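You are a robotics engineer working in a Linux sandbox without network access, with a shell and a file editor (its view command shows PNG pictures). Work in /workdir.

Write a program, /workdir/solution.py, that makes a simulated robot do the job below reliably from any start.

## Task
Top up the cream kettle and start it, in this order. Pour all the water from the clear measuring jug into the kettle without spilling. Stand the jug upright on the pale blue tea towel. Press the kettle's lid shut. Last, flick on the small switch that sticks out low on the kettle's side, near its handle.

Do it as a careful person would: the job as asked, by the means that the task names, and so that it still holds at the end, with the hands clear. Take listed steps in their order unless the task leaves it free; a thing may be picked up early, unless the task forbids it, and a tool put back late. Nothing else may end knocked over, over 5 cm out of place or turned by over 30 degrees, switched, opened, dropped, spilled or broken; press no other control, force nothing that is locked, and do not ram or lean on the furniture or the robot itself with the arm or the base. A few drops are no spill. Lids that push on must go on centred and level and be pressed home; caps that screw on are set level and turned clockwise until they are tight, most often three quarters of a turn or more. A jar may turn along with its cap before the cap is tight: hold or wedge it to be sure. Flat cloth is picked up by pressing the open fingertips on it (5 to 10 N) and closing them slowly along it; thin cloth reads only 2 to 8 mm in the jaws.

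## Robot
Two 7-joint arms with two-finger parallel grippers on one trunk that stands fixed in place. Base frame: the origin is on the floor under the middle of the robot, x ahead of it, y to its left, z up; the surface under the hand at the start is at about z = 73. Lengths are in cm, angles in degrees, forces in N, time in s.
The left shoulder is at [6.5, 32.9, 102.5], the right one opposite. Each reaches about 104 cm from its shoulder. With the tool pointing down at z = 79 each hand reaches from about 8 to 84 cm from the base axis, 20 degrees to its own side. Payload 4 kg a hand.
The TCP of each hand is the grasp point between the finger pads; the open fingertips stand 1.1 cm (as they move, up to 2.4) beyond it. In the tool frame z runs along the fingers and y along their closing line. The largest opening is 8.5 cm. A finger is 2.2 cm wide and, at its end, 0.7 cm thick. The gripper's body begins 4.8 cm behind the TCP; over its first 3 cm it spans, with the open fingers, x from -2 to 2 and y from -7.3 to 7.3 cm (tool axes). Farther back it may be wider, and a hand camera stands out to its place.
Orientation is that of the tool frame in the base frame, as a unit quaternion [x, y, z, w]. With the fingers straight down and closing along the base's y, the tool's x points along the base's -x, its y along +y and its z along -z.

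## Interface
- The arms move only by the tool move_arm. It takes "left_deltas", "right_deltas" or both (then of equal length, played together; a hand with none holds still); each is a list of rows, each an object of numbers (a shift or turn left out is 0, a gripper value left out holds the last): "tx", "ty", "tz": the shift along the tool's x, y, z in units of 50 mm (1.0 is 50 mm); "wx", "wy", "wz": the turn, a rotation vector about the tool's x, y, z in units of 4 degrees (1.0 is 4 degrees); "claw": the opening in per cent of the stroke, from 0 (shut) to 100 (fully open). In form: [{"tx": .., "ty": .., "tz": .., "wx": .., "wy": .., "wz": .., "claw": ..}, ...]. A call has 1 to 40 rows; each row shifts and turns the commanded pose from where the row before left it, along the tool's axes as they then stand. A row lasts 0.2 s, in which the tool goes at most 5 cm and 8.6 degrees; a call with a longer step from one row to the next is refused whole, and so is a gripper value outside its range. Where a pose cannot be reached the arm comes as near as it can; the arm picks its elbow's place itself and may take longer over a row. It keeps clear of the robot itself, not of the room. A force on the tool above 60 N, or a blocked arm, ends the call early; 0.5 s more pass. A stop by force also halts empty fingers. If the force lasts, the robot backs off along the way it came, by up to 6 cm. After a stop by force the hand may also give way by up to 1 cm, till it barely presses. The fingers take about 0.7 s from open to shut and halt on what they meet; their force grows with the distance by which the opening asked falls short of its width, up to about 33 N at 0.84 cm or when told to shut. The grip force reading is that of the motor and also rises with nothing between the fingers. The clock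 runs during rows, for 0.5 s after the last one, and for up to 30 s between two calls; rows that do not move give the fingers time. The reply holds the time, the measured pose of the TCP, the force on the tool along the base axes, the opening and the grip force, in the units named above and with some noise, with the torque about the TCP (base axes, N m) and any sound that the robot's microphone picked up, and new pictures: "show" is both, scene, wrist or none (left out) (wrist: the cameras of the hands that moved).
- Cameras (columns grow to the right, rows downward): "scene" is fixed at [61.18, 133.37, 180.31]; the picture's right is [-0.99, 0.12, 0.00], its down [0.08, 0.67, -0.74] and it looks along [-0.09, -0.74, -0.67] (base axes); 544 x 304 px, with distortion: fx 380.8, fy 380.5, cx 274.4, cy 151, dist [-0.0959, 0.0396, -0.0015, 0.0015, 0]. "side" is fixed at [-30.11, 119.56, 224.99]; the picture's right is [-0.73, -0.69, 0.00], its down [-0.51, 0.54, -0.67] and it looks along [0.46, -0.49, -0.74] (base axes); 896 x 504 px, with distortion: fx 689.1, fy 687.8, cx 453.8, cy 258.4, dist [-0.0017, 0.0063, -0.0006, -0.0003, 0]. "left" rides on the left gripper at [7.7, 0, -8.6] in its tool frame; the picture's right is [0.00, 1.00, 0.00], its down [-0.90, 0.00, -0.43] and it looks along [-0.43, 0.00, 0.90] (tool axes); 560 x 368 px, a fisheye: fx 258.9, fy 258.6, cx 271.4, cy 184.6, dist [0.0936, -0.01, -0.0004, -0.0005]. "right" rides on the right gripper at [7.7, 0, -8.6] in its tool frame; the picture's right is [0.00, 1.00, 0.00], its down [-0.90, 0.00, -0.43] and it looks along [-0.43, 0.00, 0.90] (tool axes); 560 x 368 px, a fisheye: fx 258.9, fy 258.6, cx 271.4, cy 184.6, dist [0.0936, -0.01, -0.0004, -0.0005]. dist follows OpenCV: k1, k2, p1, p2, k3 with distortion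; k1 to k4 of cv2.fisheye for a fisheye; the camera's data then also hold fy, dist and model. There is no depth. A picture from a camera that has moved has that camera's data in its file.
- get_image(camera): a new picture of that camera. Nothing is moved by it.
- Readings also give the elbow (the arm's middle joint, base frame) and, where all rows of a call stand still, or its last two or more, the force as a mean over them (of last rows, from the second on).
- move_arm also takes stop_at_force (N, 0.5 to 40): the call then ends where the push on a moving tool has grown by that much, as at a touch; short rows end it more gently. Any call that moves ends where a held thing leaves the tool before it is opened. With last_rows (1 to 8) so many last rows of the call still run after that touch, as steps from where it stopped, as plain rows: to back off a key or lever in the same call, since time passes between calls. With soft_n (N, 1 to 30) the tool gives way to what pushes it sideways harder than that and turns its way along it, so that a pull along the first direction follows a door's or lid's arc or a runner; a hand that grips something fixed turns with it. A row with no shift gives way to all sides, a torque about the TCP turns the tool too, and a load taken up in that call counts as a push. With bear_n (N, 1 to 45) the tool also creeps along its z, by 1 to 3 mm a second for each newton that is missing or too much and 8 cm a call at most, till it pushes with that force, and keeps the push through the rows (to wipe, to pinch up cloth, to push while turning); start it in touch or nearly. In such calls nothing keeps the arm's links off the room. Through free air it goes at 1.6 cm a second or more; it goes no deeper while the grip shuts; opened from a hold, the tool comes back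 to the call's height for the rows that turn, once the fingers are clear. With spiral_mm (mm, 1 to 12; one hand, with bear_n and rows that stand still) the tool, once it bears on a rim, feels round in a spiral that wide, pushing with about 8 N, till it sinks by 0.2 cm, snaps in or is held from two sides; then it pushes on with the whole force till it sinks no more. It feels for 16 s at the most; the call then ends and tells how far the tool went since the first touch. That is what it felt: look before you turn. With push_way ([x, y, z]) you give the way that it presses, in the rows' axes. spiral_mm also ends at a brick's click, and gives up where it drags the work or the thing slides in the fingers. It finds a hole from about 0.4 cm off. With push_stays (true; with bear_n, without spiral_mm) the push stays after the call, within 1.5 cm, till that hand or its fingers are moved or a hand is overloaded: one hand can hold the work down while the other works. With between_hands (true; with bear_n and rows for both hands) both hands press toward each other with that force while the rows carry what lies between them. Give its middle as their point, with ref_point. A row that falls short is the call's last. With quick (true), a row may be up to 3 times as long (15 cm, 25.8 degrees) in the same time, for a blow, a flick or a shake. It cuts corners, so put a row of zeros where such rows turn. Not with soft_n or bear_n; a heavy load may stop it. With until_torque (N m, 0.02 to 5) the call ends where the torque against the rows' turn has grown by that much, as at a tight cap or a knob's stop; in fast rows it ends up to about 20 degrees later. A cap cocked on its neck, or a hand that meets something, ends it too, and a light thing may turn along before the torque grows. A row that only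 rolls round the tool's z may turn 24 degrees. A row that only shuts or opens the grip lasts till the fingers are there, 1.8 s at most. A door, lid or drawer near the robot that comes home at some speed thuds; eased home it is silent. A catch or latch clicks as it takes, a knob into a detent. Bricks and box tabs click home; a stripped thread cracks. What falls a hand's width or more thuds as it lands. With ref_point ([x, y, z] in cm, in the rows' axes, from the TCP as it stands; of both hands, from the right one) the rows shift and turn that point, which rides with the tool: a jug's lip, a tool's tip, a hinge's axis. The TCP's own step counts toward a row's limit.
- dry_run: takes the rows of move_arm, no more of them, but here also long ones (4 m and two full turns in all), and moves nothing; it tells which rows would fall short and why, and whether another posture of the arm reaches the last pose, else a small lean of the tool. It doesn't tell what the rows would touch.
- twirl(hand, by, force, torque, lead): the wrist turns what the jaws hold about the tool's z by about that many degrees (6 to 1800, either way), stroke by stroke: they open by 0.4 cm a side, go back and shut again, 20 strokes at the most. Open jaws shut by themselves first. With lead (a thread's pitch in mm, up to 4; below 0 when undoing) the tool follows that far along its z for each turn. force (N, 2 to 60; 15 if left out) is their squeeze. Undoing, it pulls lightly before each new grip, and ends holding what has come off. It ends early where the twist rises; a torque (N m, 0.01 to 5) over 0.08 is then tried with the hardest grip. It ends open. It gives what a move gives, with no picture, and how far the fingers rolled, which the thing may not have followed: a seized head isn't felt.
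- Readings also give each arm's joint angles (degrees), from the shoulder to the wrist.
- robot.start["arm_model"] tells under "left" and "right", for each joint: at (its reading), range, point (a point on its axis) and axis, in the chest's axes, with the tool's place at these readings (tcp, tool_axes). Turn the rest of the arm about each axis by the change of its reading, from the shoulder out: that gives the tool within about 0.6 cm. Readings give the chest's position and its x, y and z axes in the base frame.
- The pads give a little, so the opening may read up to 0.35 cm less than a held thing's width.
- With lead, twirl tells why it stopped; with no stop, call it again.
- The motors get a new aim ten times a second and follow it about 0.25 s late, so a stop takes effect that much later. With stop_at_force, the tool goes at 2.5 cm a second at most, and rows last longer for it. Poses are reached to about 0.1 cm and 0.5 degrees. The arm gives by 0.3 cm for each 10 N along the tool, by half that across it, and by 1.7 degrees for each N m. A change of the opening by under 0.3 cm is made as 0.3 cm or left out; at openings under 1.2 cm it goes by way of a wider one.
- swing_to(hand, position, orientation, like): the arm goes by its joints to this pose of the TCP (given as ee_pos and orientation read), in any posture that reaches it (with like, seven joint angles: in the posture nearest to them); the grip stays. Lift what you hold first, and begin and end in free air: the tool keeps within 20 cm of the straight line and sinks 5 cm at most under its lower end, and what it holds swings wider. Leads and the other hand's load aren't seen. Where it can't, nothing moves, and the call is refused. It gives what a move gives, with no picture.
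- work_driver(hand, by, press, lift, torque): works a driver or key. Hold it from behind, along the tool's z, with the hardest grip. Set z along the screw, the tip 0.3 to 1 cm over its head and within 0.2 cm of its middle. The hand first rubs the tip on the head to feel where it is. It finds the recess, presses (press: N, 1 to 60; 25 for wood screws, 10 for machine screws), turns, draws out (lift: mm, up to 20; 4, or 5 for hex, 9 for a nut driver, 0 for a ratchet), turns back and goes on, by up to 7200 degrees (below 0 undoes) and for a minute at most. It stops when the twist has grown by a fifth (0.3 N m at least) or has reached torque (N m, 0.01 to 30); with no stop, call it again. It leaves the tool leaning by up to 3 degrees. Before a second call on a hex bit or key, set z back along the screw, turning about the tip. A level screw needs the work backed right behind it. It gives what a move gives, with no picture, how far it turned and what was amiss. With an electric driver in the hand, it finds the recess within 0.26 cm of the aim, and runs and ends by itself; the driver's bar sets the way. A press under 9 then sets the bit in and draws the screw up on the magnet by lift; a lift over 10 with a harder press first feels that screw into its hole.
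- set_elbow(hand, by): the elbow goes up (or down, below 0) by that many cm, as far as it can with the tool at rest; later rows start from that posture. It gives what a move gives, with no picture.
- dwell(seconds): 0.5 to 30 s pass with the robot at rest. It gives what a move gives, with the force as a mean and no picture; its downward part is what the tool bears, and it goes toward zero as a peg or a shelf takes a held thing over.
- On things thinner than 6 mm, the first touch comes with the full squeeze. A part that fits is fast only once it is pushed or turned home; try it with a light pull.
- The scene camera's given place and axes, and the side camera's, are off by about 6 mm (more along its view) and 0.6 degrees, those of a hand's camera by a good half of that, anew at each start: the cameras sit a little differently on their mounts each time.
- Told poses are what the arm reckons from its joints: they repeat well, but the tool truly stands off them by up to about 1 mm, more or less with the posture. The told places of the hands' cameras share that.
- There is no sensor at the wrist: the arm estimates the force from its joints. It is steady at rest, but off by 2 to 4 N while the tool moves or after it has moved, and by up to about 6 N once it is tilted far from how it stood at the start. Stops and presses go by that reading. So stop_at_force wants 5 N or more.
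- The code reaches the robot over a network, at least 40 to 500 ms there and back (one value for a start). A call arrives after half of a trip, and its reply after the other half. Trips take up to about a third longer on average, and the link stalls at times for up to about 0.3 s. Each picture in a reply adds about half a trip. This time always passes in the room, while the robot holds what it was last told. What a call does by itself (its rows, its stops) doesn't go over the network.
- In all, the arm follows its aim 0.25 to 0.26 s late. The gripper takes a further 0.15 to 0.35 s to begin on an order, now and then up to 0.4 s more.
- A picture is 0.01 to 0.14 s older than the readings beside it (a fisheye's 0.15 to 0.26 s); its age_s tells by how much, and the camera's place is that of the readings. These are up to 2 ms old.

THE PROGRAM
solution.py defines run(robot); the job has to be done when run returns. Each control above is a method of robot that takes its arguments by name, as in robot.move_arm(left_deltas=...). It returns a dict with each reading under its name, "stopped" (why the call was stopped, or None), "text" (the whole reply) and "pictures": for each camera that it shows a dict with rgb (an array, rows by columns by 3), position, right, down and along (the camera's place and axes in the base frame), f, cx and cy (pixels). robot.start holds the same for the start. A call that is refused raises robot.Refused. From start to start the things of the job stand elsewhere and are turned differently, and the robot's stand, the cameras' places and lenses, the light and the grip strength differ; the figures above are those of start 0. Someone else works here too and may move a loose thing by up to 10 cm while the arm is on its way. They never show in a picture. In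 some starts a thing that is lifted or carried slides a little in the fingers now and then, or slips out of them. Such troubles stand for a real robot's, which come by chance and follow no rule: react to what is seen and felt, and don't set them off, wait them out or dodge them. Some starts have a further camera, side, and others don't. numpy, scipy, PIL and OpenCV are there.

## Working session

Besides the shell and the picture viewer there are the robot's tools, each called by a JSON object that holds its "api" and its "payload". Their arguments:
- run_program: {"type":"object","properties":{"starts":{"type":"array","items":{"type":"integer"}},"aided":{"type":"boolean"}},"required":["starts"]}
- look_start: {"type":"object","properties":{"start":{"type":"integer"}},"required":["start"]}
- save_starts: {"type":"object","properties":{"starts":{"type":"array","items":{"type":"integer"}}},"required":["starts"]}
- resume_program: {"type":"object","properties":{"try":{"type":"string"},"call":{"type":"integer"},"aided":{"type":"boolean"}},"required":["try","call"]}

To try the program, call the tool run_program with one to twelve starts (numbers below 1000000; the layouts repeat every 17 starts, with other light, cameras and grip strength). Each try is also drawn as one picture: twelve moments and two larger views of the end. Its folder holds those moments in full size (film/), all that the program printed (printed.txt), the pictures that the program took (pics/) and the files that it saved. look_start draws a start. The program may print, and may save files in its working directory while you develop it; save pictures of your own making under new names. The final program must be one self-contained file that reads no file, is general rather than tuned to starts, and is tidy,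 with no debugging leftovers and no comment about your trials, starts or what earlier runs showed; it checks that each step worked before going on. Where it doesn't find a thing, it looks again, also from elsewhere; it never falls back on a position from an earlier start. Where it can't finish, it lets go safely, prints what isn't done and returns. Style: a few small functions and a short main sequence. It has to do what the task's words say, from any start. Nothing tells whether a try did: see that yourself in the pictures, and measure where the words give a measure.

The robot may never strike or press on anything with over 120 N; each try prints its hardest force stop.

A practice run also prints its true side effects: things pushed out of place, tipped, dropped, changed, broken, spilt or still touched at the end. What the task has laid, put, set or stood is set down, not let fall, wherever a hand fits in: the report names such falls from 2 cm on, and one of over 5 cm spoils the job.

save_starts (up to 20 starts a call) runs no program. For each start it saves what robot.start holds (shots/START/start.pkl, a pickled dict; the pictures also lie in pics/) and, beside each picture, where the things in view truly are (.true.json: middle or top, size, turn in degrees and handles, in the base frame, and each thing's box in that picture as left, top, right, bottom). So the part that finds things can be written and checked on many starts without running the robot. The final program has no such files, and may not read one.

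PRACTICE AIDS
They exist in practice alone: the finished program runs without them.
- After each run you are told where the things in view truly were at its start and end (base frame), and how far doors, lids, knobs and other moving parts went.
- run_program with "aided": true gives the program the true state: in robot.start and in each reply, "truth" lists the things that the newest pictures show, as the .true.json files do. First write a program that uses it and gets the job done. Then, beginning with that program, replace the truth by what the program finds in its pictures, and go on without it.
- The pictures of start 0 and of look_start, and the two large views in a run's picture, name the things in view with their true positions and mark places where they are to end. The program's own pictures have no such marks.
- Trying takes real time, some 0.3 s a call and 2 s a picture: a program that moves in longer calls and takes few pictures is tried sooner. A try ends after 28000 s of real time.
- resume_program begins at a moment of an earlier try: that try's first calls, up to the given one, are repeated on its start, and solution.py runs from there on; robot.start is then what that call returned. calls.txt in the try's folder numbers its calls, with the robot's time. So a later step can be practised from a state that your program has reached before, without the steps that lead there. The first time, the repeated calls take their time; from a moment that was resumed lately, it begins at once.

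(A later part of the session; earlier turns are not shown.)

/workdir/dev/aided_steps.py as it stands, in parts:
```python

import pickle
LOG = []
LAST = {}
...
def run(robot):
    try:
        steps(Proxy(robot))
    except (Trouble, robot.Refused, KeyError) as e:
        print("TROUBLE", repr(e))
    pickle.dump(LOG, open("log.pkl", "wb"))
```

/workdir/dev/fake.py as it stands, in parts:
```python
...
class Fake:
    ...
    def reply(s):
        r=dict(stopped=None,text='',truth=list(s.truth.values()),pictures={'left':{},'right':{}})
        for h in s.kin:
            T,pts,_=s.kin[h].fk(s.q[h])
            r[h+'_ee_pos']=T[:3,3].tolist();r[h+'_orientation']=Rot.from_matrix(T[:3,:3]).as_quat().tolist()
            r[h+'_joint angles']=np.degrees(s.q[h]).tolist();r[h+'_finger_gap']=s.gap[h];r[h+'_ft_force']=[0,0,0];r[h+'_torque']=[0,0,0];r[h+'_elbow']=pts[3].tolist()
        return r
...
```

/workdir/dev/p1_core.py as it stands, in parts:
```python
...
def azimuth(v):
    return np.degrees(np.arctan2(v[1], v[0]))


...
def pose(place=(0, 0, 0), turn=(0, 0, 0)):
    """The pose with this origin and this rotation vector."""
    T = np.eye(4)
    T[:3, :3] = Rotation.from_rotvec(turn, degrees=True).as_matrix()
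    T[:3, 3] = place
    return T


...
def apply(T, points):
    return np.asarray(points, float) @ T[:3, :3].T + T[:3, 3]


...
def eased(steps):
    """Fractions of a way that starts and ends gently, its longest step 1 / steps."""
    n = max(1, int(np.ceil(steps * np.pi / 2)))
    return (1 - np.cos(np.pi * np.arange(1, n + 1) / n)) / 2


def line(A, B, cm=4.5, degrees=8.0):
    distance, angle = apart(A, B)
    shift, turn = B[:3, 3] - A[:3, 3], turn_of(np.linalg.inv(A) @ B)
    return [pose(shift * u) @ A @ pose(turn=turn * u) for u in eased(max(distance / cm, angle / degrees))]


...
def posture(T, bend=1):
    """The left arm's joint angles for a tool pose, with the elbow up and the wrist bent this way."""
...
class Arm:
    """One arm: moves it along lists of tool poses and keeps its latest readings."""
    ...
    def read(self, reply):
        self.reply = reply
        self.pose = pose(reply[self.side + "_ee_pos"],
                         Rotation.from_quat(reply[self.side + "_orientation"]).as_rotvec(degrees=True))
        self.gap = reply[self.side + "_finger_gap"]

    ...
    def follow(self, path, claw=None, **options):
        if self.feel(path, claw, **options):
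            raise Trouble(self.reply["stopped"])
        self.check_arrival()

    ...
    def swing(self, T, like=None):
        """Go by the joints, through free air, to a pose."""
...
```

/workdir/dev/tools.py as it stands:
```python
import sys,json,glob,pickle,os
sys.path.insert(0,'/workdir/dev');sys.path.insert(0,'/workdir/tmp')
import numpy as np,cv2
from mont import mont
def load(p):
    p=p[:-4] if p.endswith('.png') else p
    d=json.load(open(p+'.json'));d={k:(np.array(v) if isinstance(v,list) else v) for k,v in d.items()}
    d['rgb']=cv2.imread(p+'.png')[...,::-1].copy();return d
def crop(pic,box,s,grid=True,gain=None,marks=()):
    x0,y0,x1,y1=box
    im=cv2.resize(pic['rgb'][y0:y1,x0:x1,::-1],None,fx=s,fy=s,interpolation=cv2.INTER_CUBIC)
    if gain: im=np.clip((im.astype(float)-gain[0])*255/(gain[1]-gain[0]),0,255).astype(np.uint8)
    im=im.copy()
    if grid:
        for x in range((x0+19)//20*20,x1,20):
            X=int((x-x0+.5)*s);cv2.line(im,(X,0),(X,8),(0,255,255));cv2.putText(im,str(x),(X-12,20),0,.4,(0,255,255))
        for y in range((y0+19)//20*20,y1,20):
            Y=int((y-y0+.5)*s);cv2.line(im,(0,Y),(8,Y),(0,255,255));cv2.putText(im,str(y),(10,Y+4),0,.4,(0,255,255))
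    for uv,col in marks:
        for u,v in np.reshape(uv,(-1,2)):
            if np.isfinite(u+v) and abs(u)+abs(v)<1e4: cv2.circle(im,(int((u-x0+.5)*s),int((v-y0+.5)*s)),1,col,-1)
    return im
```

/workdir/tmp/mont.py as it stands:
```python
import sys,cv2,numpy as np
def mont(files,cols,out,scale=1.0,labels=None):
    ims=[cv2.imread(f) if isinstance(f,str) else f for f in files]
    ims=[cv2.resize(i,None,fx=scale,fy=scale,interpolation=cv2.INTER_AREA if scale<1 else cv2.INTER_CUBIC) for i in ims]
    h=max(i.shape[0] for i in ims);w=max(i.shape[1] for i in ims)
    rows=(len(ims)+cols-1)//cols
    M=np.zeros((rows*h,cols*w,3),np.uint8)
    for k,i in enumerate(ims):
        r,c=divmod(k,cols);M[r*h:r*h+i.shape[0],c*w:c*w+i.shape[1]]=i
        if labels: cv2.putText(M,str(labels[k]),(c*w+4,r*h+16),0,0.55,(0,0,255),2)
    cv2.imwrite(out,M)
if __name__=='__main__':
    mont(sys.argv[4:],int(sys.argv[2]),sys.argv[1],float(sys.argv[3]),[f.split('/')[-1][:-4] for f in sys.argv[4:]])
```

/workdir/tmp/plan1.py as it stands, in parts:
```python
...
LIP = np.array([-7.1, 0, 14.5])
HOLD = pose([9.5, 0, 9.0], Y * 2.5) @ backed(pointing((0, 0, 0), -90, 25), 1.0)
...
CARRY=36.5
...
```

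```bash
cd /workdir && grep -H -E "CHANGED|MOVED|TROUBLE|^off|pinch gap" runs/008_*/printed.txt | cut -c1-420; grep -E "inhand" runs/008_start4/printed.txt | sed 's/q \[.*\] gap/gap/' | cut -c1-150; python3 - <<'E'
s=open('/workdir/dev/aided_steps.py').read()
s=s.replace("import pickle\n","import pickle, builtins\nOUT = []\ndef print(*a):\n    line = ' '.join(map(str, a)); OUT.append(line)\n    if any(k in line for k in ('CHANGED', 'MOVED', 'TROUBLE')): builtins.print(line[:300])\n",1)
s=s.replace('    pickle.dump(LOG, open("log.pkl", "wb"))','    pickle.dump(LOG, open("log.pkl", "wb")); open("out.txt", "w").write("\\n".join(OUT))')
open('/workdir/dev/aided_steps.py','w').write(s)
E
cat dev/p1_core.py dev/aided_steps.py > solution.py; du -sh runs; df -h /workdir | tail -1
```

```text
runs/008_start0/printed.txt:pinch gap 2.21
runs/008_start0/printed.txt:off [0. 0.]
runs/008_start1/printed.txt:pinch gap 2.19
runs/008_start1/printed.txt:off [0.1 0. ]
runs/008_start2/printed.txt:pinch gap 2.19
runs/008_start2/printed.txt:off [0.2 1. ]
runs/008_start3/printed.txt:pinch gap 2.2
runs/008_start3/printed.txt:off [0.1 0. ]
runs/008_start4/printed.txt:pinch gap 2.21
runs/008_start4/printed.txt:off [0.1 0. ]
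runs/008_start5/printed.txt:pinch gap 2.2
runs/008_start5/printed.txt:off [0.2 0. ]
runs/008_start6/printed.txt:pinch gap 2.21
runs/008_start6/printed.txt:off [0. 1.]
runs/008_start7/printed.txt:pinch gap 2.2
runs/008_start7/printed.txt:off [0.1 1. ]
runs/008_start8/printed.txt:pinch gap 2.19
runs/008_start8/printed.txt:off [0.1 0. ]
shut: gap 0.96 F [-0.5, -0.2, -3.3] inhand handle [ 9.4 -0.   8. ] centre [ 1.4 -0.1  7.3] tilt 0
lifted: gap 1.19 F [0.5, -2.4, -6.0] inhand handle [9.6 0.3 6.8] centre [1.7 0.8 5.4] tilt 6
high: gap 0.99 F [-1.0, -0.7, -6.9] inhand handle [ 9.4 -0.   6.6] centre [1.4 0.2 5.8] tilt 2
look: gap 0.99 F [-0.3, -0.4, -6.4] inhand handle [9.5 0.1 6.6] centre [1.5 0.3 5.9] tilt 1
look_scene: gap 0.99 F [-0.3, -0.4, -6.4] inhand handle [ 9.6 -0.   6.6] centre [1.5 0.3 5.8] tilt 2
pour0: gap 0.99 F [-2.0, -1.6, -7.3] inhand handle [ 9.4 -0.3  6.3] centre [ 1.4 -0.1  5.6] tilt 3
pour45: gap 0.99 F [-1.0, 0.1, -7.8] inhand handle [ 9.4 -0.4  6.3] centre [ 1.4 -0.   5.6] tilt 45
pour45_scene: gap 0.99 F [-1.0, 0.1, -7.8] inhand handle [ 9.4 -0.4  6.3] centre [ 1.4 -0.   5.6] tilt 45
pour75: gap 0.99 F [-0.1, -0.6, -5.9] inhand handle [ 9.4 -0.4  6.3] centre [ 1.3 -0.   5.7] tilt 75
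pour105: gap 0.99 F [-1.4, 0.0, -5.1] inhand handle [ 9.3 -0.4  6.3] centre [ 1.3 -0.2  5.7] tilt 105
poured: gap 0.99 F [0.3, -2.1, -6.7] inhand handle [ 9.4 -0.4  6.3] centre [ 1.4 -0.1  5.6] tilt 3
over_towel: gap 0.96 F [1.3, -0.4, -3.5] inhand handle [9.4 0.1 6.7] centre [1.4 0.  6. ] tilt 8
half: gap 0.96 F [-0.9, -1.7, -0.8] inhand handle [9.4 0.2 6.7] centre [1.4 0.1 6. ] tilt 8
low: gap 0.96 F [0.3, -0.3, -2.1] inhand handle [9.5 0.2 6.7] centre [1.4 0.  6. ] tilt 8
down: gap 0.96 F [0.7, -0.7, -0.5] inhand handle [9.4 0.  6.7] centre [1.4 0.5 6.1] tilt 4
536M	runs
/dev/vda        252G  2.0G   80G   3% /
```

{"api": "run_program", "payload": {"starts": [9,10,11,12,13,14,15,16], "aided": true}}

```text
start 9: the program ran to its end; ended at 72 s after 29 calls; force stops 0; side effects: none; picture: runs/009_start9/film.png
truly, at the start (base frame, cm): measuring jug middle [33.7, 56.4, 80.2], turned -163.0 degrees; kettle middle [72.0, 50.6, 84.4], turned -90.0 degrees; tea towel middle [49.9, -25.1, 73.1], its own corners [[62.8, -7.1, 73.1], [33.0, -12.1, 73.1], [37.5, -42.2, 73.1], [67.3, -37.1, 73.1]], 100% lying open; kettle lid middle [72.1, 48.4, 100.2], turned to 82.0 degrees (shut 0.0, open 82.0); kettle switch middle [62.4, 48.2, 76.8], turned to 0.0 degrees (shut 0.0, open 14.0); mug middle [45.0, 36.3, 77.7], turned 180.0 degrees
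truly, at the end (base frame, cm): measuring jug middle [35.0, 58.1, 80.2], turned 97.0 degrees; kettle middle [72.0, 50.6, 84.4], turned -90.0 degrees; tea towel middle [49.9, -25.1, 73.1], its own corners [[62.8, -7.1, 73.1], [33.0, -12.1, 73.1], [37.5, -42.2, 73.1], [67.3, -37.1, 73.1]], 100% lying open; kettle lid middle [72.1, 48.4, 100.2], turned to 82.0 degrees (shut 0.0, open 82.0); kettle switch middle [62.4, 48.2, 76.8], turned to 0.0 degrees (shut 0.0, open 14.0)
truly, parts that move: kettle lid turns from 0 (shut) to 82 (open) degrees: 82 at the start, 82 to 82 on the way, 82 at the end; kettle switch turns from 0 (shut) to 14 (open) degrees: 0 at the start, 0 to 0 on the way, 0 at the end
TROUBLE Refused('it found no way there; nothing moved')

start 10: the program ran to its end; ended at 239 s after 98 calls; force stops 0; side effects: none; picture: runs/009_start10/film.png
truly, at the start (base frame, cm): measuring jug middle [45.3, 59.4, 80.2], turned 109.0 degrees; kettle middle [67.0, 55.7, 84.4], turned -90.0 degrees; tea towel middle [44.9, -20.1, 73.1], its own corners [[57.8, -2.1, 73.1], [28.0, -7.1, 73.1], [32.5, -37.1, 73.1], [62.3, -32.1, 73.1]], 100% lying open; kettle lid middle [67.1, 53.5, 100.2], turned to 82.0 degrees (shut 0.0, open 82.0); kettle switch middle [57.3, 53.3, 76.8], turned to 0.0 degrees (shut 0.0, open 14.0); mug middle [40.0, 43.4, 77.7], turned 180.0 degrees; mug middle [37.0, 26.4, 77.7], turned -140.0 degrees
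truly, at the end (base frame, cm): measuring jug middle [46.0, -19.7, 80.3], turned 17.0 degrees; kettle middle [67.0, 55.7, 84.4], turned -90.0 degrees; tea towel middle [44.9, -20.1, 73.1], its own corners [[57.8, -2.1, 73.1], [28.0, -7.1, 73.1], [32.5, -37.1, 73.1], [62.3, -32.1, 73.1]], 100% lying open; kettle lid middle [67.1, 58.5, 94.5], turned to -0.0 degrees (shut 0.0, open 82.0); kettle switch middle [57.5, 53.3, 75.8], turned to 14.0 degrees (shut 0.0, open 14.0); mug middle [40.0, 43.4, 77.7], turned 180.0 degrees; mug middle [55.0, 33.4, 77.7], turned -100.0 degrees; flask cup middle [75.0, 25.0, 96.2], turned -90.0 degrees; mug middle [37.0, 26.4, 77.7], turned -140.0 degrees; kettle base middle [67.0, 58.8, 74.1], turned -90.0 degrees; vacuum flask middle [75.0, 25.0, 85.6], turned -90.0 degrees
truly, parts that move: kettle lid turns from 0 (shut) to 82 (open) degrees: 82 at the start, -0 to 82 on the way, -0 at the end; kettle switch turns from 0 (shut) to 14 (open) degrees: 0 at the start, 0 to 14 on the way, 14 at the end

start 11: the program ran to its end; ended at 197 s after 98 calls; force stops 0; side effects: none; picture: runs/009_start11/film.png
truly, at the start (base frame, cm): measuring jug middle [46.0, 54.3, 80.2], turned 109.0 degrees; kettle middle [72.0, 50.6, 84.4], turned -90.0 degrees; tea towel middle [49.9, -25.1, 73.1], its own corners [[62.8, -7.1, 73.1], [33.0, -12.1, 73.1], [37.5, -42.2, 73.1], [67.3, -37.1, 73.1]], 100% lying open; kettle lid middle [72.1, 48.4, 100.2], turned to 82.0 degrees (shut 0.0, open 82.0); kettle switch middle [62.4, 48.2, 76.8], turned to 0.0 degrees (shut 0.0, open 14.0); mug middle [42.0, 16.5, 77.7], turned -140.0 degrees
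truly, at the end (base frame, cm): measuring jug middle [51.2, -24.8, 80.3], turned 18.0 degrees; kettle middle [72.0, 50.6, 84.4], turned -90.0 degrees; tea towel middle [49.9, -25.1, 73.1], its own corners [[62.8, -7.1, 73.1], [33.0, -12.1, 73.1], [37.5, -42.2, 73.1], [67.3, -37.1, 73.1]], 100% lying open; kettle lid middle [72.1, 53.4, 94.5], turned to -0.0 degrees (shut 0.0, open 82.0); kettle switch middle [62.5, 48.3, 75.8], turned to 14.0 degrees (shut 0.0, open 14.0); mug middle [45.0, 33.5, 77.7], turned 180.0 degrees; mug middle [60.0, 23.5, 77.7], turned -100.0 degrees; flask cup middle [80.0, 20.0, 96.2], turned -90.0 degrees; kettle base middle [72.0, 53.8, 74.1], turned -90.0 degrees; mug middle [42.0, 16.5, 77.7], turned -140.0 degrees; vacuum flask middle [80.0, 20.0, 85.6], turned -90.0 degrees
truly, parts that move: kettle lid turns from 0 (shut) to 82 (open) degrees: 82 at the start, -0 to 82 on the way, -0 at the end; kettle switch turns from 0 (shut) to 14 (open) degrees: 0 at the start, 0 to 14 on the way, 14 at the end

start 12: the program ran to its end; ended at 233 s after 98 calls; force stops 0; side effects: none; picture: runs/009_start12/film.png
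truly, at the start (base frame, cm): measuring jug middle [41.1, 49.0, 80.2], turned -174.0 degrees; kettle middle [72.0, 50.6, 84.4], turned -90.0 degrees; tea towel middle [49.9, -25.1, 73.1], its own corners [[62.8, -7.1, 73.1], [33.0, -12.1, 73.1], [37.5, -42.2, 73.1], [67.3, -37.1, 73.1]], 100% lying open; kettle lid middle [72.1, 48.4, 100.2], turned to 82.0 degrees (shut 0.0, open 82.0); kettle switch middle [62.4, 48.2, 76.8], turned to 0.0 degrees (shut 0.0, open 14.0); mug middle [37.1, 30.0, 77.7], turned 180.0 degrees
truly, at the end (base frame, cm): measuring jug middle [50.5, -24.2, 80.3], turned 20.0 degrees; kettle middle [72.0, 50.6, 84.4], turned -90.0 degrees; tea towel middle [49.9, -25.1, 73.1], its own corners [[62.8, -7.1, 73.1], [33.0, -12.1, 73.1], [37.5, -42.2, 73.1], [67.3, -37.1, 73.1]], 100% lying open; kettle lid middle [72.1, 53.4, 94.5], turned to -0.0 degrees (shut 0.0, open 82.0); kettle switch middle [62.5, 48.3, 75.8], turned to 14.0 degrees (shut 0.0, open 14.0); flask cup middle [80.0, 20.0, 96.2], turned -90.0 degrees; mug middle [37.1, 30.0, 77.7], turned 180.0 degrees; mug middle [52.1, 20.0, 77.7], turned -100.0 degrees; kettle base middle [72.0, 53.8, 74.1], turned -90.0 degrees; vacuum flask middle [80.0, 20.0, 85.6], turned -90.0 degrees
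truly, parts that move: kettle lid turns from 0 (shut) to 82 (open) degrees: 82 at the start, -0 to 82 on the way, -0 at the end; kettle switch turns from 0 (shut) to 14 (open) degrees: 0 at the start, 0 to 14 on the way, 14 at the end

start 13: the program ran to its end; ended at 72 s after 29 calls; force stops 0; side effects: none; picture: runs/009_start13/film.png
truly, at the start (base frame, cm): measuring jug middle [30.4, 40.7, 80.2], turned 111.0 degrees; kettle middle [67.0, 50.6, 84.4], turned -90.0 degrees; tea towel middle [44.9, -25.1, 73.1], its own corners [[57.8, -7.1, 73.1], [28.0, -12.1, 73.1], [32.5, -42.1, 73.1], [62.3, -37.1, 73.1]], 100% lying open; kettle lid middle [67.1, 48.4, 100.2], turned to 82.0 degrees (shut 0.0, open 82.0); kettle switch middle [57.4, 48.2, 76.8], turned to 0.0 degrees (shut 0.0, open 14.0); mug middle [37.0, 4.1, 77.7], turned -140.0 degrees; mug middle [40.0, 21.2, 77.7], turned 180.0 degrees
truly, at the end (base frame, cm): measuring jug middle [31.7, 40.6, 80.2], turned 62.0 degrees; kettle middle [67.0, 50.6, 84.4], turned -90.0 degrees; tea towel middle [44.9, -25.1, 73.1], its own corners [[57.8, -7.1, 73.1], [28.0, -12.1, 73.1], [32.5, -42.1, 73.1], [62.3, -37.1, 73.1]], 100% lying open; kettle lid middle [67.1, 48.4, 100.2], turned to 82.0 degrees (shut 0.0, open 82.0); kettle switch middle [57.4, 48.2, 76.8], turned to 0.0 degrees (shut 0.0, open 14.0)
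truly, parts that move: kettle lid turns from 0 (shut) to 82 (open) degrees: 82 at the start, 82 to 82 on the way, 82 at the end; kettle switch turns from 0 (shut) to 14 (open) degrees: 0 at the start, 0 to 0 on the way, 0 at the end
TROUBLE Refused('it found no way there; nothing moved')

start 14: the program ran to its end; ended at 216 s after 98 calls; force stops 0; side effects: none; picture: runs/009_start14/film.png
truly, at the start (base frame, cm): measuring jug middle [45.5, 50.8, 80.2], turned -133.0 degrees; kettle middle [67.0, 50.6, 84.4], turned -90.0 degrees; tea towel middle [44.9, -25.1, 73.1], its own corners [[57.8, -7.1, 73.1], [28.0, -12.1, 73.1], [32.5, -42.1, 73.1], [62.3, -37.1, 73.1]], 100% lying open; kettle lid middle [67.1, 48.4, 100.2], turned to 82.0 degrees (shut 0.0, open 82.0); kettle switch middle [57.4, 48.2, 76.8], turned to 0.0 degrees (shut 0.0, open 14.0)
truly, at the end (base frame, cm): measuring jug middle [46.1, -24.9, 80.3], turned 15.0 degrees; kettle middle [67.0, 50.6, 84.4], turned -90.0 degrees; tea towel middle [44.9, -25.1, 73.1], its own corners [[57.8, -7.1, 73.1], [28.0, -12.1, 73.1], [32.5, -42.1, 73.1], [62.3, -37.1, 73.1]], 100% lying open; kettle lid middle [67.1, 53.4, 94.5], turned to -0.0 degrees (shut 0.0, open 82.0); kettle switch middle [57.5, 48.3, 75.8], turned to 14.0 degrees (shut 0.0, open 14.0); mug middle [40.0, 26.8, 77.7], turned 180.0 degrees; flask cup middle [75.0, 20.0, 96.2], turned -90.0 degrees; kettle base middle [67.0, 53.8, 74.1], turned -90.0 degrees; mug middle [55.0, 16.8, 77.7], turned -100.0 degrees; vacuum flask middle [75.0, 20.0, 85.6], turned -90.0 degrees
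truly, parts that move: kettle lid turns from 0 (shut) to 82 (open) degrees: 82 at the start, -0 to 82 on the way, -0 at the end; kettle switch turns from 0 (shut) to 14 (open) degrees: 0 at the start, 0 to 14 on the way, 14 at the end

start 15: the program ran to its end; ended at 206 s after 98 calls; force stops 0; side effects: none; picture: runs/009_start15/film.png
truly, at the start (base frame, cm): measuring jug middle [51.7, 51.3, 80.2], turned 98.0 degrees; kettle middle [72.0, 55.6, 84.4], turned -90.0 degrees; tea towel middle [49.9, -20.1, 73.1], its own corners [[62.8, -2.1, 73.1], [33.0, -7.1, 73.1], [37.5, -37.2, 73.1], [67.3, -32.1, 73.1]], 100% lying open; kettle lid middle [72.1, 53.4, 100.2], turned to 82.0 degrees (shut 0.0, open 82.0); kettle switch middle [62.4, 53.2, 76.8], turned to 0.0 degrees (shut 0.0, open 14.0); mug middle [45.1, 18.0, 77.7], turned -140.0 degrees
truly, at the end (base frame, cm): measuring jug middle [51.1, -19.7, 80.3], turned 20.0 degrees; kettle middle [72.0, 55.6, 84.4], turned -90.0 degrees; tea towel middle [49.9, -20.1, 73.1], its own corners [[62.8, -2.1, 73.1], [33.0, -7.1, 73.1], [37.5, -37.2, 73.1], [67.3, -32.1, 73.1]], 100% lying open; kettle lid middle [72.1, 58.4, 94.5], turned to -0.0 degrees (shut 0.0, open 82.0); kettle switch middle [62.5, 53.3, 75.8], turned to 14.0 degrees (shut 0.0, open 14.0); mug middle [48.1, 35.0, 77.7], turned 180.0 degrees; flask cup middle [80.0, 25.0, 96.2], turned -90.0 degrees; mug middle [63.1, 25.0, 77.7], turned -100.0 degrees; kettle base middle [72.0, 58.8, 74.1], turned -90.0 degrees; vacuum flask middle [80.0, 25.0, 85.6], turned -90.0 degrees; mug middle [45.1, 18.0, 77.7], turned -140.0 degrees
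truly, parts that move: kettle lid turns from 0 (shut) to 82 (open) degrees: 82 at the start, -0 to 82 on the way, -0 at the end; kettle switch turns from 0 (shut) to 14 (open) degrees: 0 at the start, 0 to 14 on the way, 14 at the end

start 16: the program ran to its end; ended at 209 s after 86 calls; force stops 0; side effects: jug tipped; jug was dropped, not set down; picture: runs/009_start16/film.png
truly, at the start (base frame, cm): measuring jug middle [30.0, 58.7, 80.2], turned 96.0 degrees; kettle middle [67.0, 50.6, 84.4], turned -90.0 degrees; tea towel middle [44.9, -25.1, 73.1], its own corners [[57.8, -7.1, 73.1], [28.0, -12.1, 73.1], [32.5, -42.1, 73.1], [62.3, -37.1, 73.1]], 100% lying open; kettle lid middle [67.1, 48.4, 100.2], turned to 82.0 degrees (shut 0.0, open 82.0); kettle switch middle [57.4, 48.2, 76.8], turned to 0.0 degrees (shut 0.0, open 14.0); mug middle [37.0, 5.2, 77.7], turned -140.0 degrees
truly, at the end (base frame, cm): measuring jug middle [57.4, -18.4, 77.9], turned -13.0 degrees; kettle middle [67.0, 50.6, 84.4], turned -90.0 degrees; tea towel middle [44.8, -25.1, 73.1], its own corners [[57.8, -7.1, 73.1], [28.0, -12.1, 73.1], [32.5, -42.1, 73.1], [62.1, -37.1, 73.1]], 100% lying open; kettle lid middle [67.1, 53.4, 94.5], turned to -0.0 degrees (shut 0.0, open 82.0); kettle switch middle [57.5, 48.3, 75.8], turned to 14.0 degrees (shut 0.0, open 14.0); flask cup middle [75.0, 20.0, 96.2], turned -90.0 degrees; mug middle [40.0, 22.2, 77.7], turned 180.0 degrees; kettle base middle [67.0, 53.8, 74.1], turned -90.0 degrees; vacuum flask middle [75.0, 20.0, 85.6], turned -90.0 degrees; mug middle [55.0, 12.2, 77.7], turned -100.0 degrees
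truly, parts that move: kettle lid turns from 0 (shut) to 82 (open) degrees: 82 at the start, -0 to 82 on the way, -0 at the end; kettle switch turns from 0 (shut) to 14 (open) degrees: 0 at the start, 0 to 14 on the way, 14 at the end
```

```bash
cd /workdir && sed 's/ F \[[^]]*\]//' runs/009_start16/out.txt | cut -c1-170 | sed -n '8,42p'; tail -5 runs/009_start9/out.txt; tail -4 runs/009_start13/out.txt; grep -h -E "^(low|look):" runs/009_start1[0-5]/out.txt | sed 's/.*inhand//'; cat > tmp/show.py <<'E'
import sys;sys.path.insert(0,'/workdir/dev')
from tools import *
# show.py run tags... 
L=pickle.load(open(f'runs/{sys.argv[1]}/log.pkl','rb'))
sel=[l for l in L if l['tag'] in sys.argv[2:]]
mont([cv2.resize(l['pic']['rgb'][...,::-1],(560,368)) for l in sel],3,'tmp/m.png',1.0,[l['tag'] for l in sel])
E
python3 tmp/show.py 009_start16 shut lifted look pour45 pour105 poured over_towel low down opened released placed
```

```text
jug1: q [-16, -7, -2, 101, 27, 82, -84] gap 8.52
slack 12.1
jug2: q [-10, -6, 32, 121, 5, 48, -5] gap 8.52
cost 1.2
turn 0
hover: q [-108, 7, 6, 112, 136, -82, -56] gap 8.52
off [0. 0.]
ready: q [-114, 50, -4, 128, 109, -63, -6] gap 3.36
in: q [-107, 55, -9, 129, 95, -58, 1] gap 3.36
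shut: q [-107, 55, -9, 130, 95, -57, 2] gap 0.96 inhand handle [9.4 0.  8. ] centre [ 1.4 -0.1  7.2] tilt 0
lifted: q [-107, 50, -9, 131, 97, -58, -3] gap 0.96 inhand handle [9.4 0.1 8. ] centre [ 1.4 -0.   7.3] tilt 0
high: q [-107, 13, -8, 121, 113, -75, -50] gap 1.0 inhand handle [9.4 0.2 7.3] centre [ 1.4 -0.1  6.5] tilt 3
look: q [-79, 18, -26, 93, 120, -76, -77] gap 1.0 inhand handle [9.4 0.2 6.9] centre [ 1.4 -0.1  6.2] tilt 6
look_scene: q [-79, 18, -26, 93, 120, -76, -77] gap 1.0 inhand handle [9.4 0.2 6.9] centre [ 1.4 -0.1  6.1] tilt 6
pour0: q [-62, 24, -18, 84, 118, -35, -100] gap 0.96 inhand handle [9.3 0.2 6.8] centre [ 1.3 -0.   6.1] tilt 7
pour45: q [-38, 24, 1, 109, 28, -28, 24] gap 0.96 inhand handle [9.4 0.2 6.8] centre [ 1.3 -0.1  6.1] tilt 45
pour45_scene: q [-38, 24, 1, 109, 28, -28, 24] gap 0.96 inhand handle [9.4 0.2 6.8] centre [ 1.3 -0.1  6.1] tilt 45
pour75: q [-8, 24, 22, 120, -3, -44, 67] gap 0.96 inhand handle [9.3 0.2 6.9] centre [ 1.3 -0.   6.2] tilt 75
pour105: q [11, 31, 29, 125, -21, -65, 97] gap 0.96 inhand handle [9.4 0.2 6.9] centre [ 1.3 -0.1  6.2] tilt 105
poured: q [-90, 53, -92, 83, 58, 31, -8] gap 1.0 inhand handle [9.4 0.  6.6] centre [1.3 0.1 5.9] tilt 15
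towel2: q [-28, 6, 6, 74, -1, 100, -81] gap 8.52
over_towel: q [-2, 57, -92, 75, 56, 35, -1] gap 1.0 inhand handle [9.4 0.2 6.4] centre [1.4 0.2 5.7] tilt 21
elbow t: 144.3 | left_ee_pos: [53.82, -21.86, 100.62] | left_orientation: [0.672, -0.511, 0.409, 0.348] | left_ft_force: [-2.6, -2.5, -2.9] | left_torque: [0.16, 0.01, 0.
half: q [2, 55, -59, 92, -54, 4, 103] gap 1.0 inhand handle [9.4 0.1 6.4] centre [1.3 0.2 5.7] tilt 21
low: q [-2, 81, -72, 94, -40, -12, 114] gap 1.0 inhand handle [9.4 0.1 6.4] centre [1.3 0.2 5.7] tilt 21
towel3: q [-28, 6, 6, 74, -1, 100, -81] gap 8.52
touch True 2.3777839771999396
down: q [-2, 84, -72, 94, -37, -13, 114] gap 1.0 inhand handle [9.3 0.1 6.4] centre [1.3 0.4 5.9] tilt 20
opened: q [-2, 84, -71, 93, -36, -12, 114] gap 3.4
released: q [-17, 75, -73, 108, -37, -10, 111] gap 3.4
placed: q [9, 22, -26, 88, -32, 42, 64] gap 3.4
towel4: q [-28, 6, 6, 74, -1, 100, -81] gap 8.52
{'name': 'measuring jug', 'centre': [57.4, -18.4, 77.9], 'size': [17.3, 12.0, 14.5], 'yaw': -13.0, 'tilt': 86, 'foot_top_z': [68.1, 87.7], 'handles': [[64.2, -20.7, 74.2]
kettle3: q [-15, 7, 4, 96, -2, 36, 2] gap 3.4
lid_near: q [-6, 20, 0, 74, 8, 57, -15] gap 0.0
pinch_hi: q [-37, -2, 10, 108, 0, 74, -151] gap 8.5 F [1.7, -0.3, 3.6]
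pinch_lo: q [-37, 8, 11, 125, -2, 48, -148] gap 5.92 F [1.5, 1.4, 2.4]
pinch gap 2.2
turned: q [-64, 24, -19, 97, 9, 61, -56] gap 5.95 F [-0.8, -1.5, -0.4]
TROUBLE Refused('it found no way there; nothing moved')pinch_lo: q [-33, 5, 2, 129, 0, 46, -76] gap 5.93 F [-0.2, 0.4, 0.3]
pinch gap 2.21
turned: q [-38, 10, -13, 115, 3, 55, -38] gap 5.95 F [-0.9, -0.5, 0.0]
TROUBLE Refused('it found no way there; nothing moved') handle [ 9.5 -0.   7.9] centre [1.4 0.  7.2] tilt 0
 handle [9.3 0.  8. ] centre [ 1.3 -0.   7.3] tilt 0
 handle [ 9.6 -0.   8. ] centre [ 1.5 -0.2  7.2] tilt 1
 handle [ 9.4 -0.1  7.9] centre [ 1.3 -0.2  7.3] tilt 0
 handle [ 9.5 -0.   8. ] centre [1.4 0.  7.2] tilt 1
 handle [9.4 0.2 6.9] centre [1.4 0.1 6.2] tilt 6
 handle [9.5 0.  8. ] centre [ 1.4 -0.2  7.1] tilt 1
 handle [ 9.4 -0.   7.9] centre [ 1.4 -0.2  7.2] tilt 0
 handle [ 9.4 -0.2  8. ] centre [ 1.4 -0.1  7.2] tilt 1
 handle [ 9.5 -0.1  8. ] centre [ 1.4 -0.1  7.2] tilt 0
```

View /workdir/tmp/m.png

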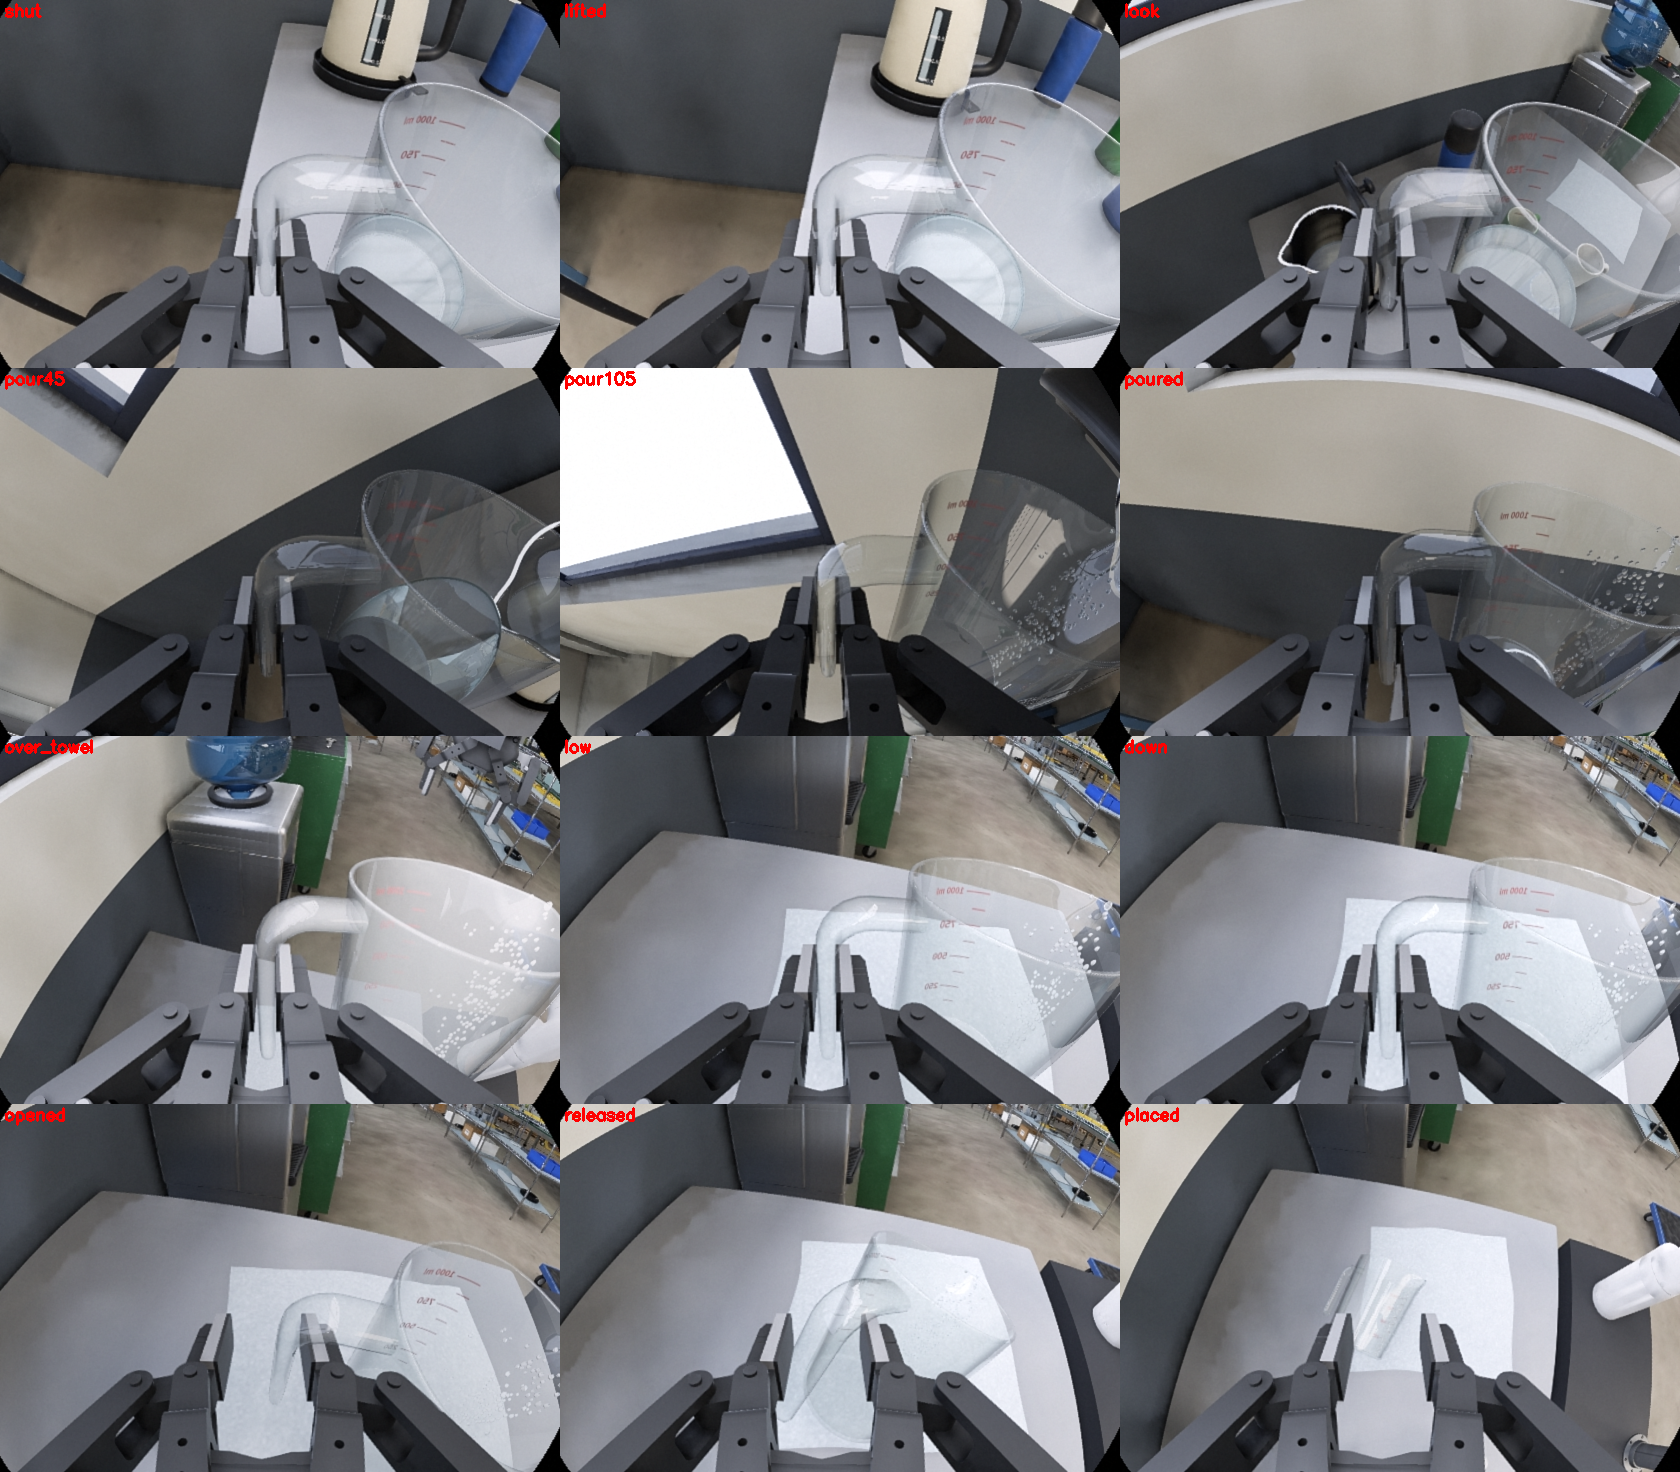

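```bash
cd /workdir
cat > tmp/plan2.py <<'E'
import sys;sys.path.insert(0,'/workdir/dev');sys.path.insert(0,'/workdir/tmp')
from fake import *
from p1_core import *
from plan1 import LIP,HOLD,CARRY
def pouring(kettle, tilt,c0,top,c1=8,end=65):
    height = np.interp(tilt, [0, 20, 30, 40, 50, 60, 80], [top, 19, 12.5, 8.5, 6, 4.5, 2.5])
    lip = apply(kettle, [-1.5, 0, 21.2 + height])
    course=azimuth(kettle[:,0])+np.interp(tilt,[25,end],[c0,c1])
    return pose(lip, Z * (course + 180)) @ pose(turn=-Y * tilt) @ pose(-LIP)
np.set_printoptions(linewidth=200,suppress=True)
for c0,top,c1,end in[(8,29.8,8,65),(-10,29.8,8,65),(-20,29.8,8,65),(-20,22,8,65),(-20,22,8,100),(-10,22,0,65),(-20,22,0,65),(-10,22,-10,65)]:
    res=[];mins=[]
    for kx,ky in[(67,54),(72,54),(77,54),(67,59),(72,59),(62,50),(80,62)]:
      for rot in(0,15):
        for q3 in(0,-20):
            kettle=pose([kx,ky,73],Z*-90)
            hold=pose([9.5,0,9])@pose(turn=-X*rot)@pose([-9.5,0,-9])@HOLD
            P=lambda ts:[pouring(kettle,t,c0,top,c1,end)@hold for t in ts]
            mins.append(min(posture(T)[5] for T in P(range(0,106,5))))
            f=Fake(0);a=Arm(f,'left');q=posture(P([0])[0],-1);q[2]=q3*1.3;q[0]+=q3*1.1
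            try:
                a.swing(P([0])[0],q)
                a.follow(P(np.arange(1,106,1.5)));qa=np.array(a.reply['left_joint angles']);a.follow(P(105-105*eased(50)));qb=np.array(a.reply['left_joint angles'])
                res.append([qa[2],qa[5],qb[2],qb[5],max(t[1] for t in f.trace)])
            except Exception as e: res.append([np.nan]*5)
    R=np.array(res);print((c0,top,c1,end),'min q6',round(min(mins)),'A',(R[:,1]<0).sum(),'of',len(R),'back ok',(R[:,3]<0).sum(),'q3 end',np.nanmin(R[:,0]).round(),np.nanmax(R[:,0]).round(),'q3 back',np.nanmin(R[:,2]).round(),np.nanmax(R[:,2]).round(),'step',np.nanmax(R[:,4]).round(),'nan',np.isnan(R[:,0]).sum())
print(pose([9.5,0,9])@pose(turn=-X*15)@pose([-9.5,0,-9])@HOLD)
E
time python3 tmp/plan2.py
```

```text
(8, 29.8, 8, 65) min q6 14 A 22 of 28 back ok 27 q3 end -61.0 72.0 q3 back -82.0 3.0 step 20.0 nan 0
(-10, 29.8, 8, 65) min q6 19 A 22 of 28 back ok 26 q3 end -70.0 55.0 q3 back -24.0 -1.0 step 22.0 nan 2
(-20, 29.8, 8, 65) min q6 20 A 19 of 28 back ok 20 q3 end -64.0 37.0 q3 back -23.0 -1.0 step 25.0 nan 8
(-20, 22, 8, 65) min q6 20 A 21 of 28 back ok 23 q3 end -68.0 52.0 q3 back -104.0 -1.0 step 26.0 nan 4
(-20, 22, 8, 100) min q6 26 A 21 of 28 back ok 24 q3 end -76.0 34.0 q3 back -22.0 -1.0 step 20.0 nan 4
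(-10, 22, 0, 65) min q6 23 A 23 of 28 back ok 26 q3 end -73.0 39.0 q3 back -24.0 -1.0 step 20.0 nan 2
(-20, 22, 0, 65) min q6 23 A 21 of 28 back ok 24 q3 end -77.0 33.0 q3 back -22.0 -1.0 step 23.0 nan 4
(-10, 22, -10, 65) min q6 29 A 23 of 28 back ok 23 q3 end -95.0 17.0 q3 back -118.0 -0.0 step 18.0 nan 2
[[ 0.03953259 -0.99904822 -0.01843435  9.51843435]
 [-0.17387144  0.01128953 -0.98470365  0.98470365]
 [ 0.98397454  0.04213309 -0.17325964  9.17325964]
 [ 0.          0.          0.          1.        ]]
real	0m18.171s
user	0m18.034s
sys	0m0.198s
```

```bash
cd /workdir && cat > dev/data.py <<'E'
import sys,glob,pickle
sys.path.insert(0,'/workdir/dev')
from tools import *
def runs(pattern='00[89]_start*'):
    for d in sorted(glob.glob(f'/workdir/runs/{pattern}'),key=lambda d:(int(d.split('start')[1]),d)):
        try: L=pickle.load(open(d+'/log.pkl','rb'))
        except FileNotFoundError: continue
        yield d.split('/')[-1],{l['tag']:l for l in L}
def frame(t,off):
    a=np.radians(t['yaw']);T=np.eye(4);T[:2,:2]=[[np.cos(a),-np.sin(a)],[np.sin(a),np.cos(a)]]
    T[:3,3]=np.array(t['centre'])-off*T[:3,0];T[2,3]=73;return T
def bgr(p): return np.ascontiguousarray(p['rgb'][...,::-1])
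E
python3 - <<'E'
import sys;sys.path.insert(0,'/workdir/dev')
from data import *
ims=[];lab=[]
for n,L in runs():
    if n in('008_start0','008_start7'):
        for t in('over1','over2','kettle1','jug0','jug2','pinch_lo'): ims.append(bgr(L[t]['pic']));lab.append(n+' '+t)
mont(ims,3,'/workdir/tmp/m.png',1.0,lab)
E
```

```text
(no output)
```

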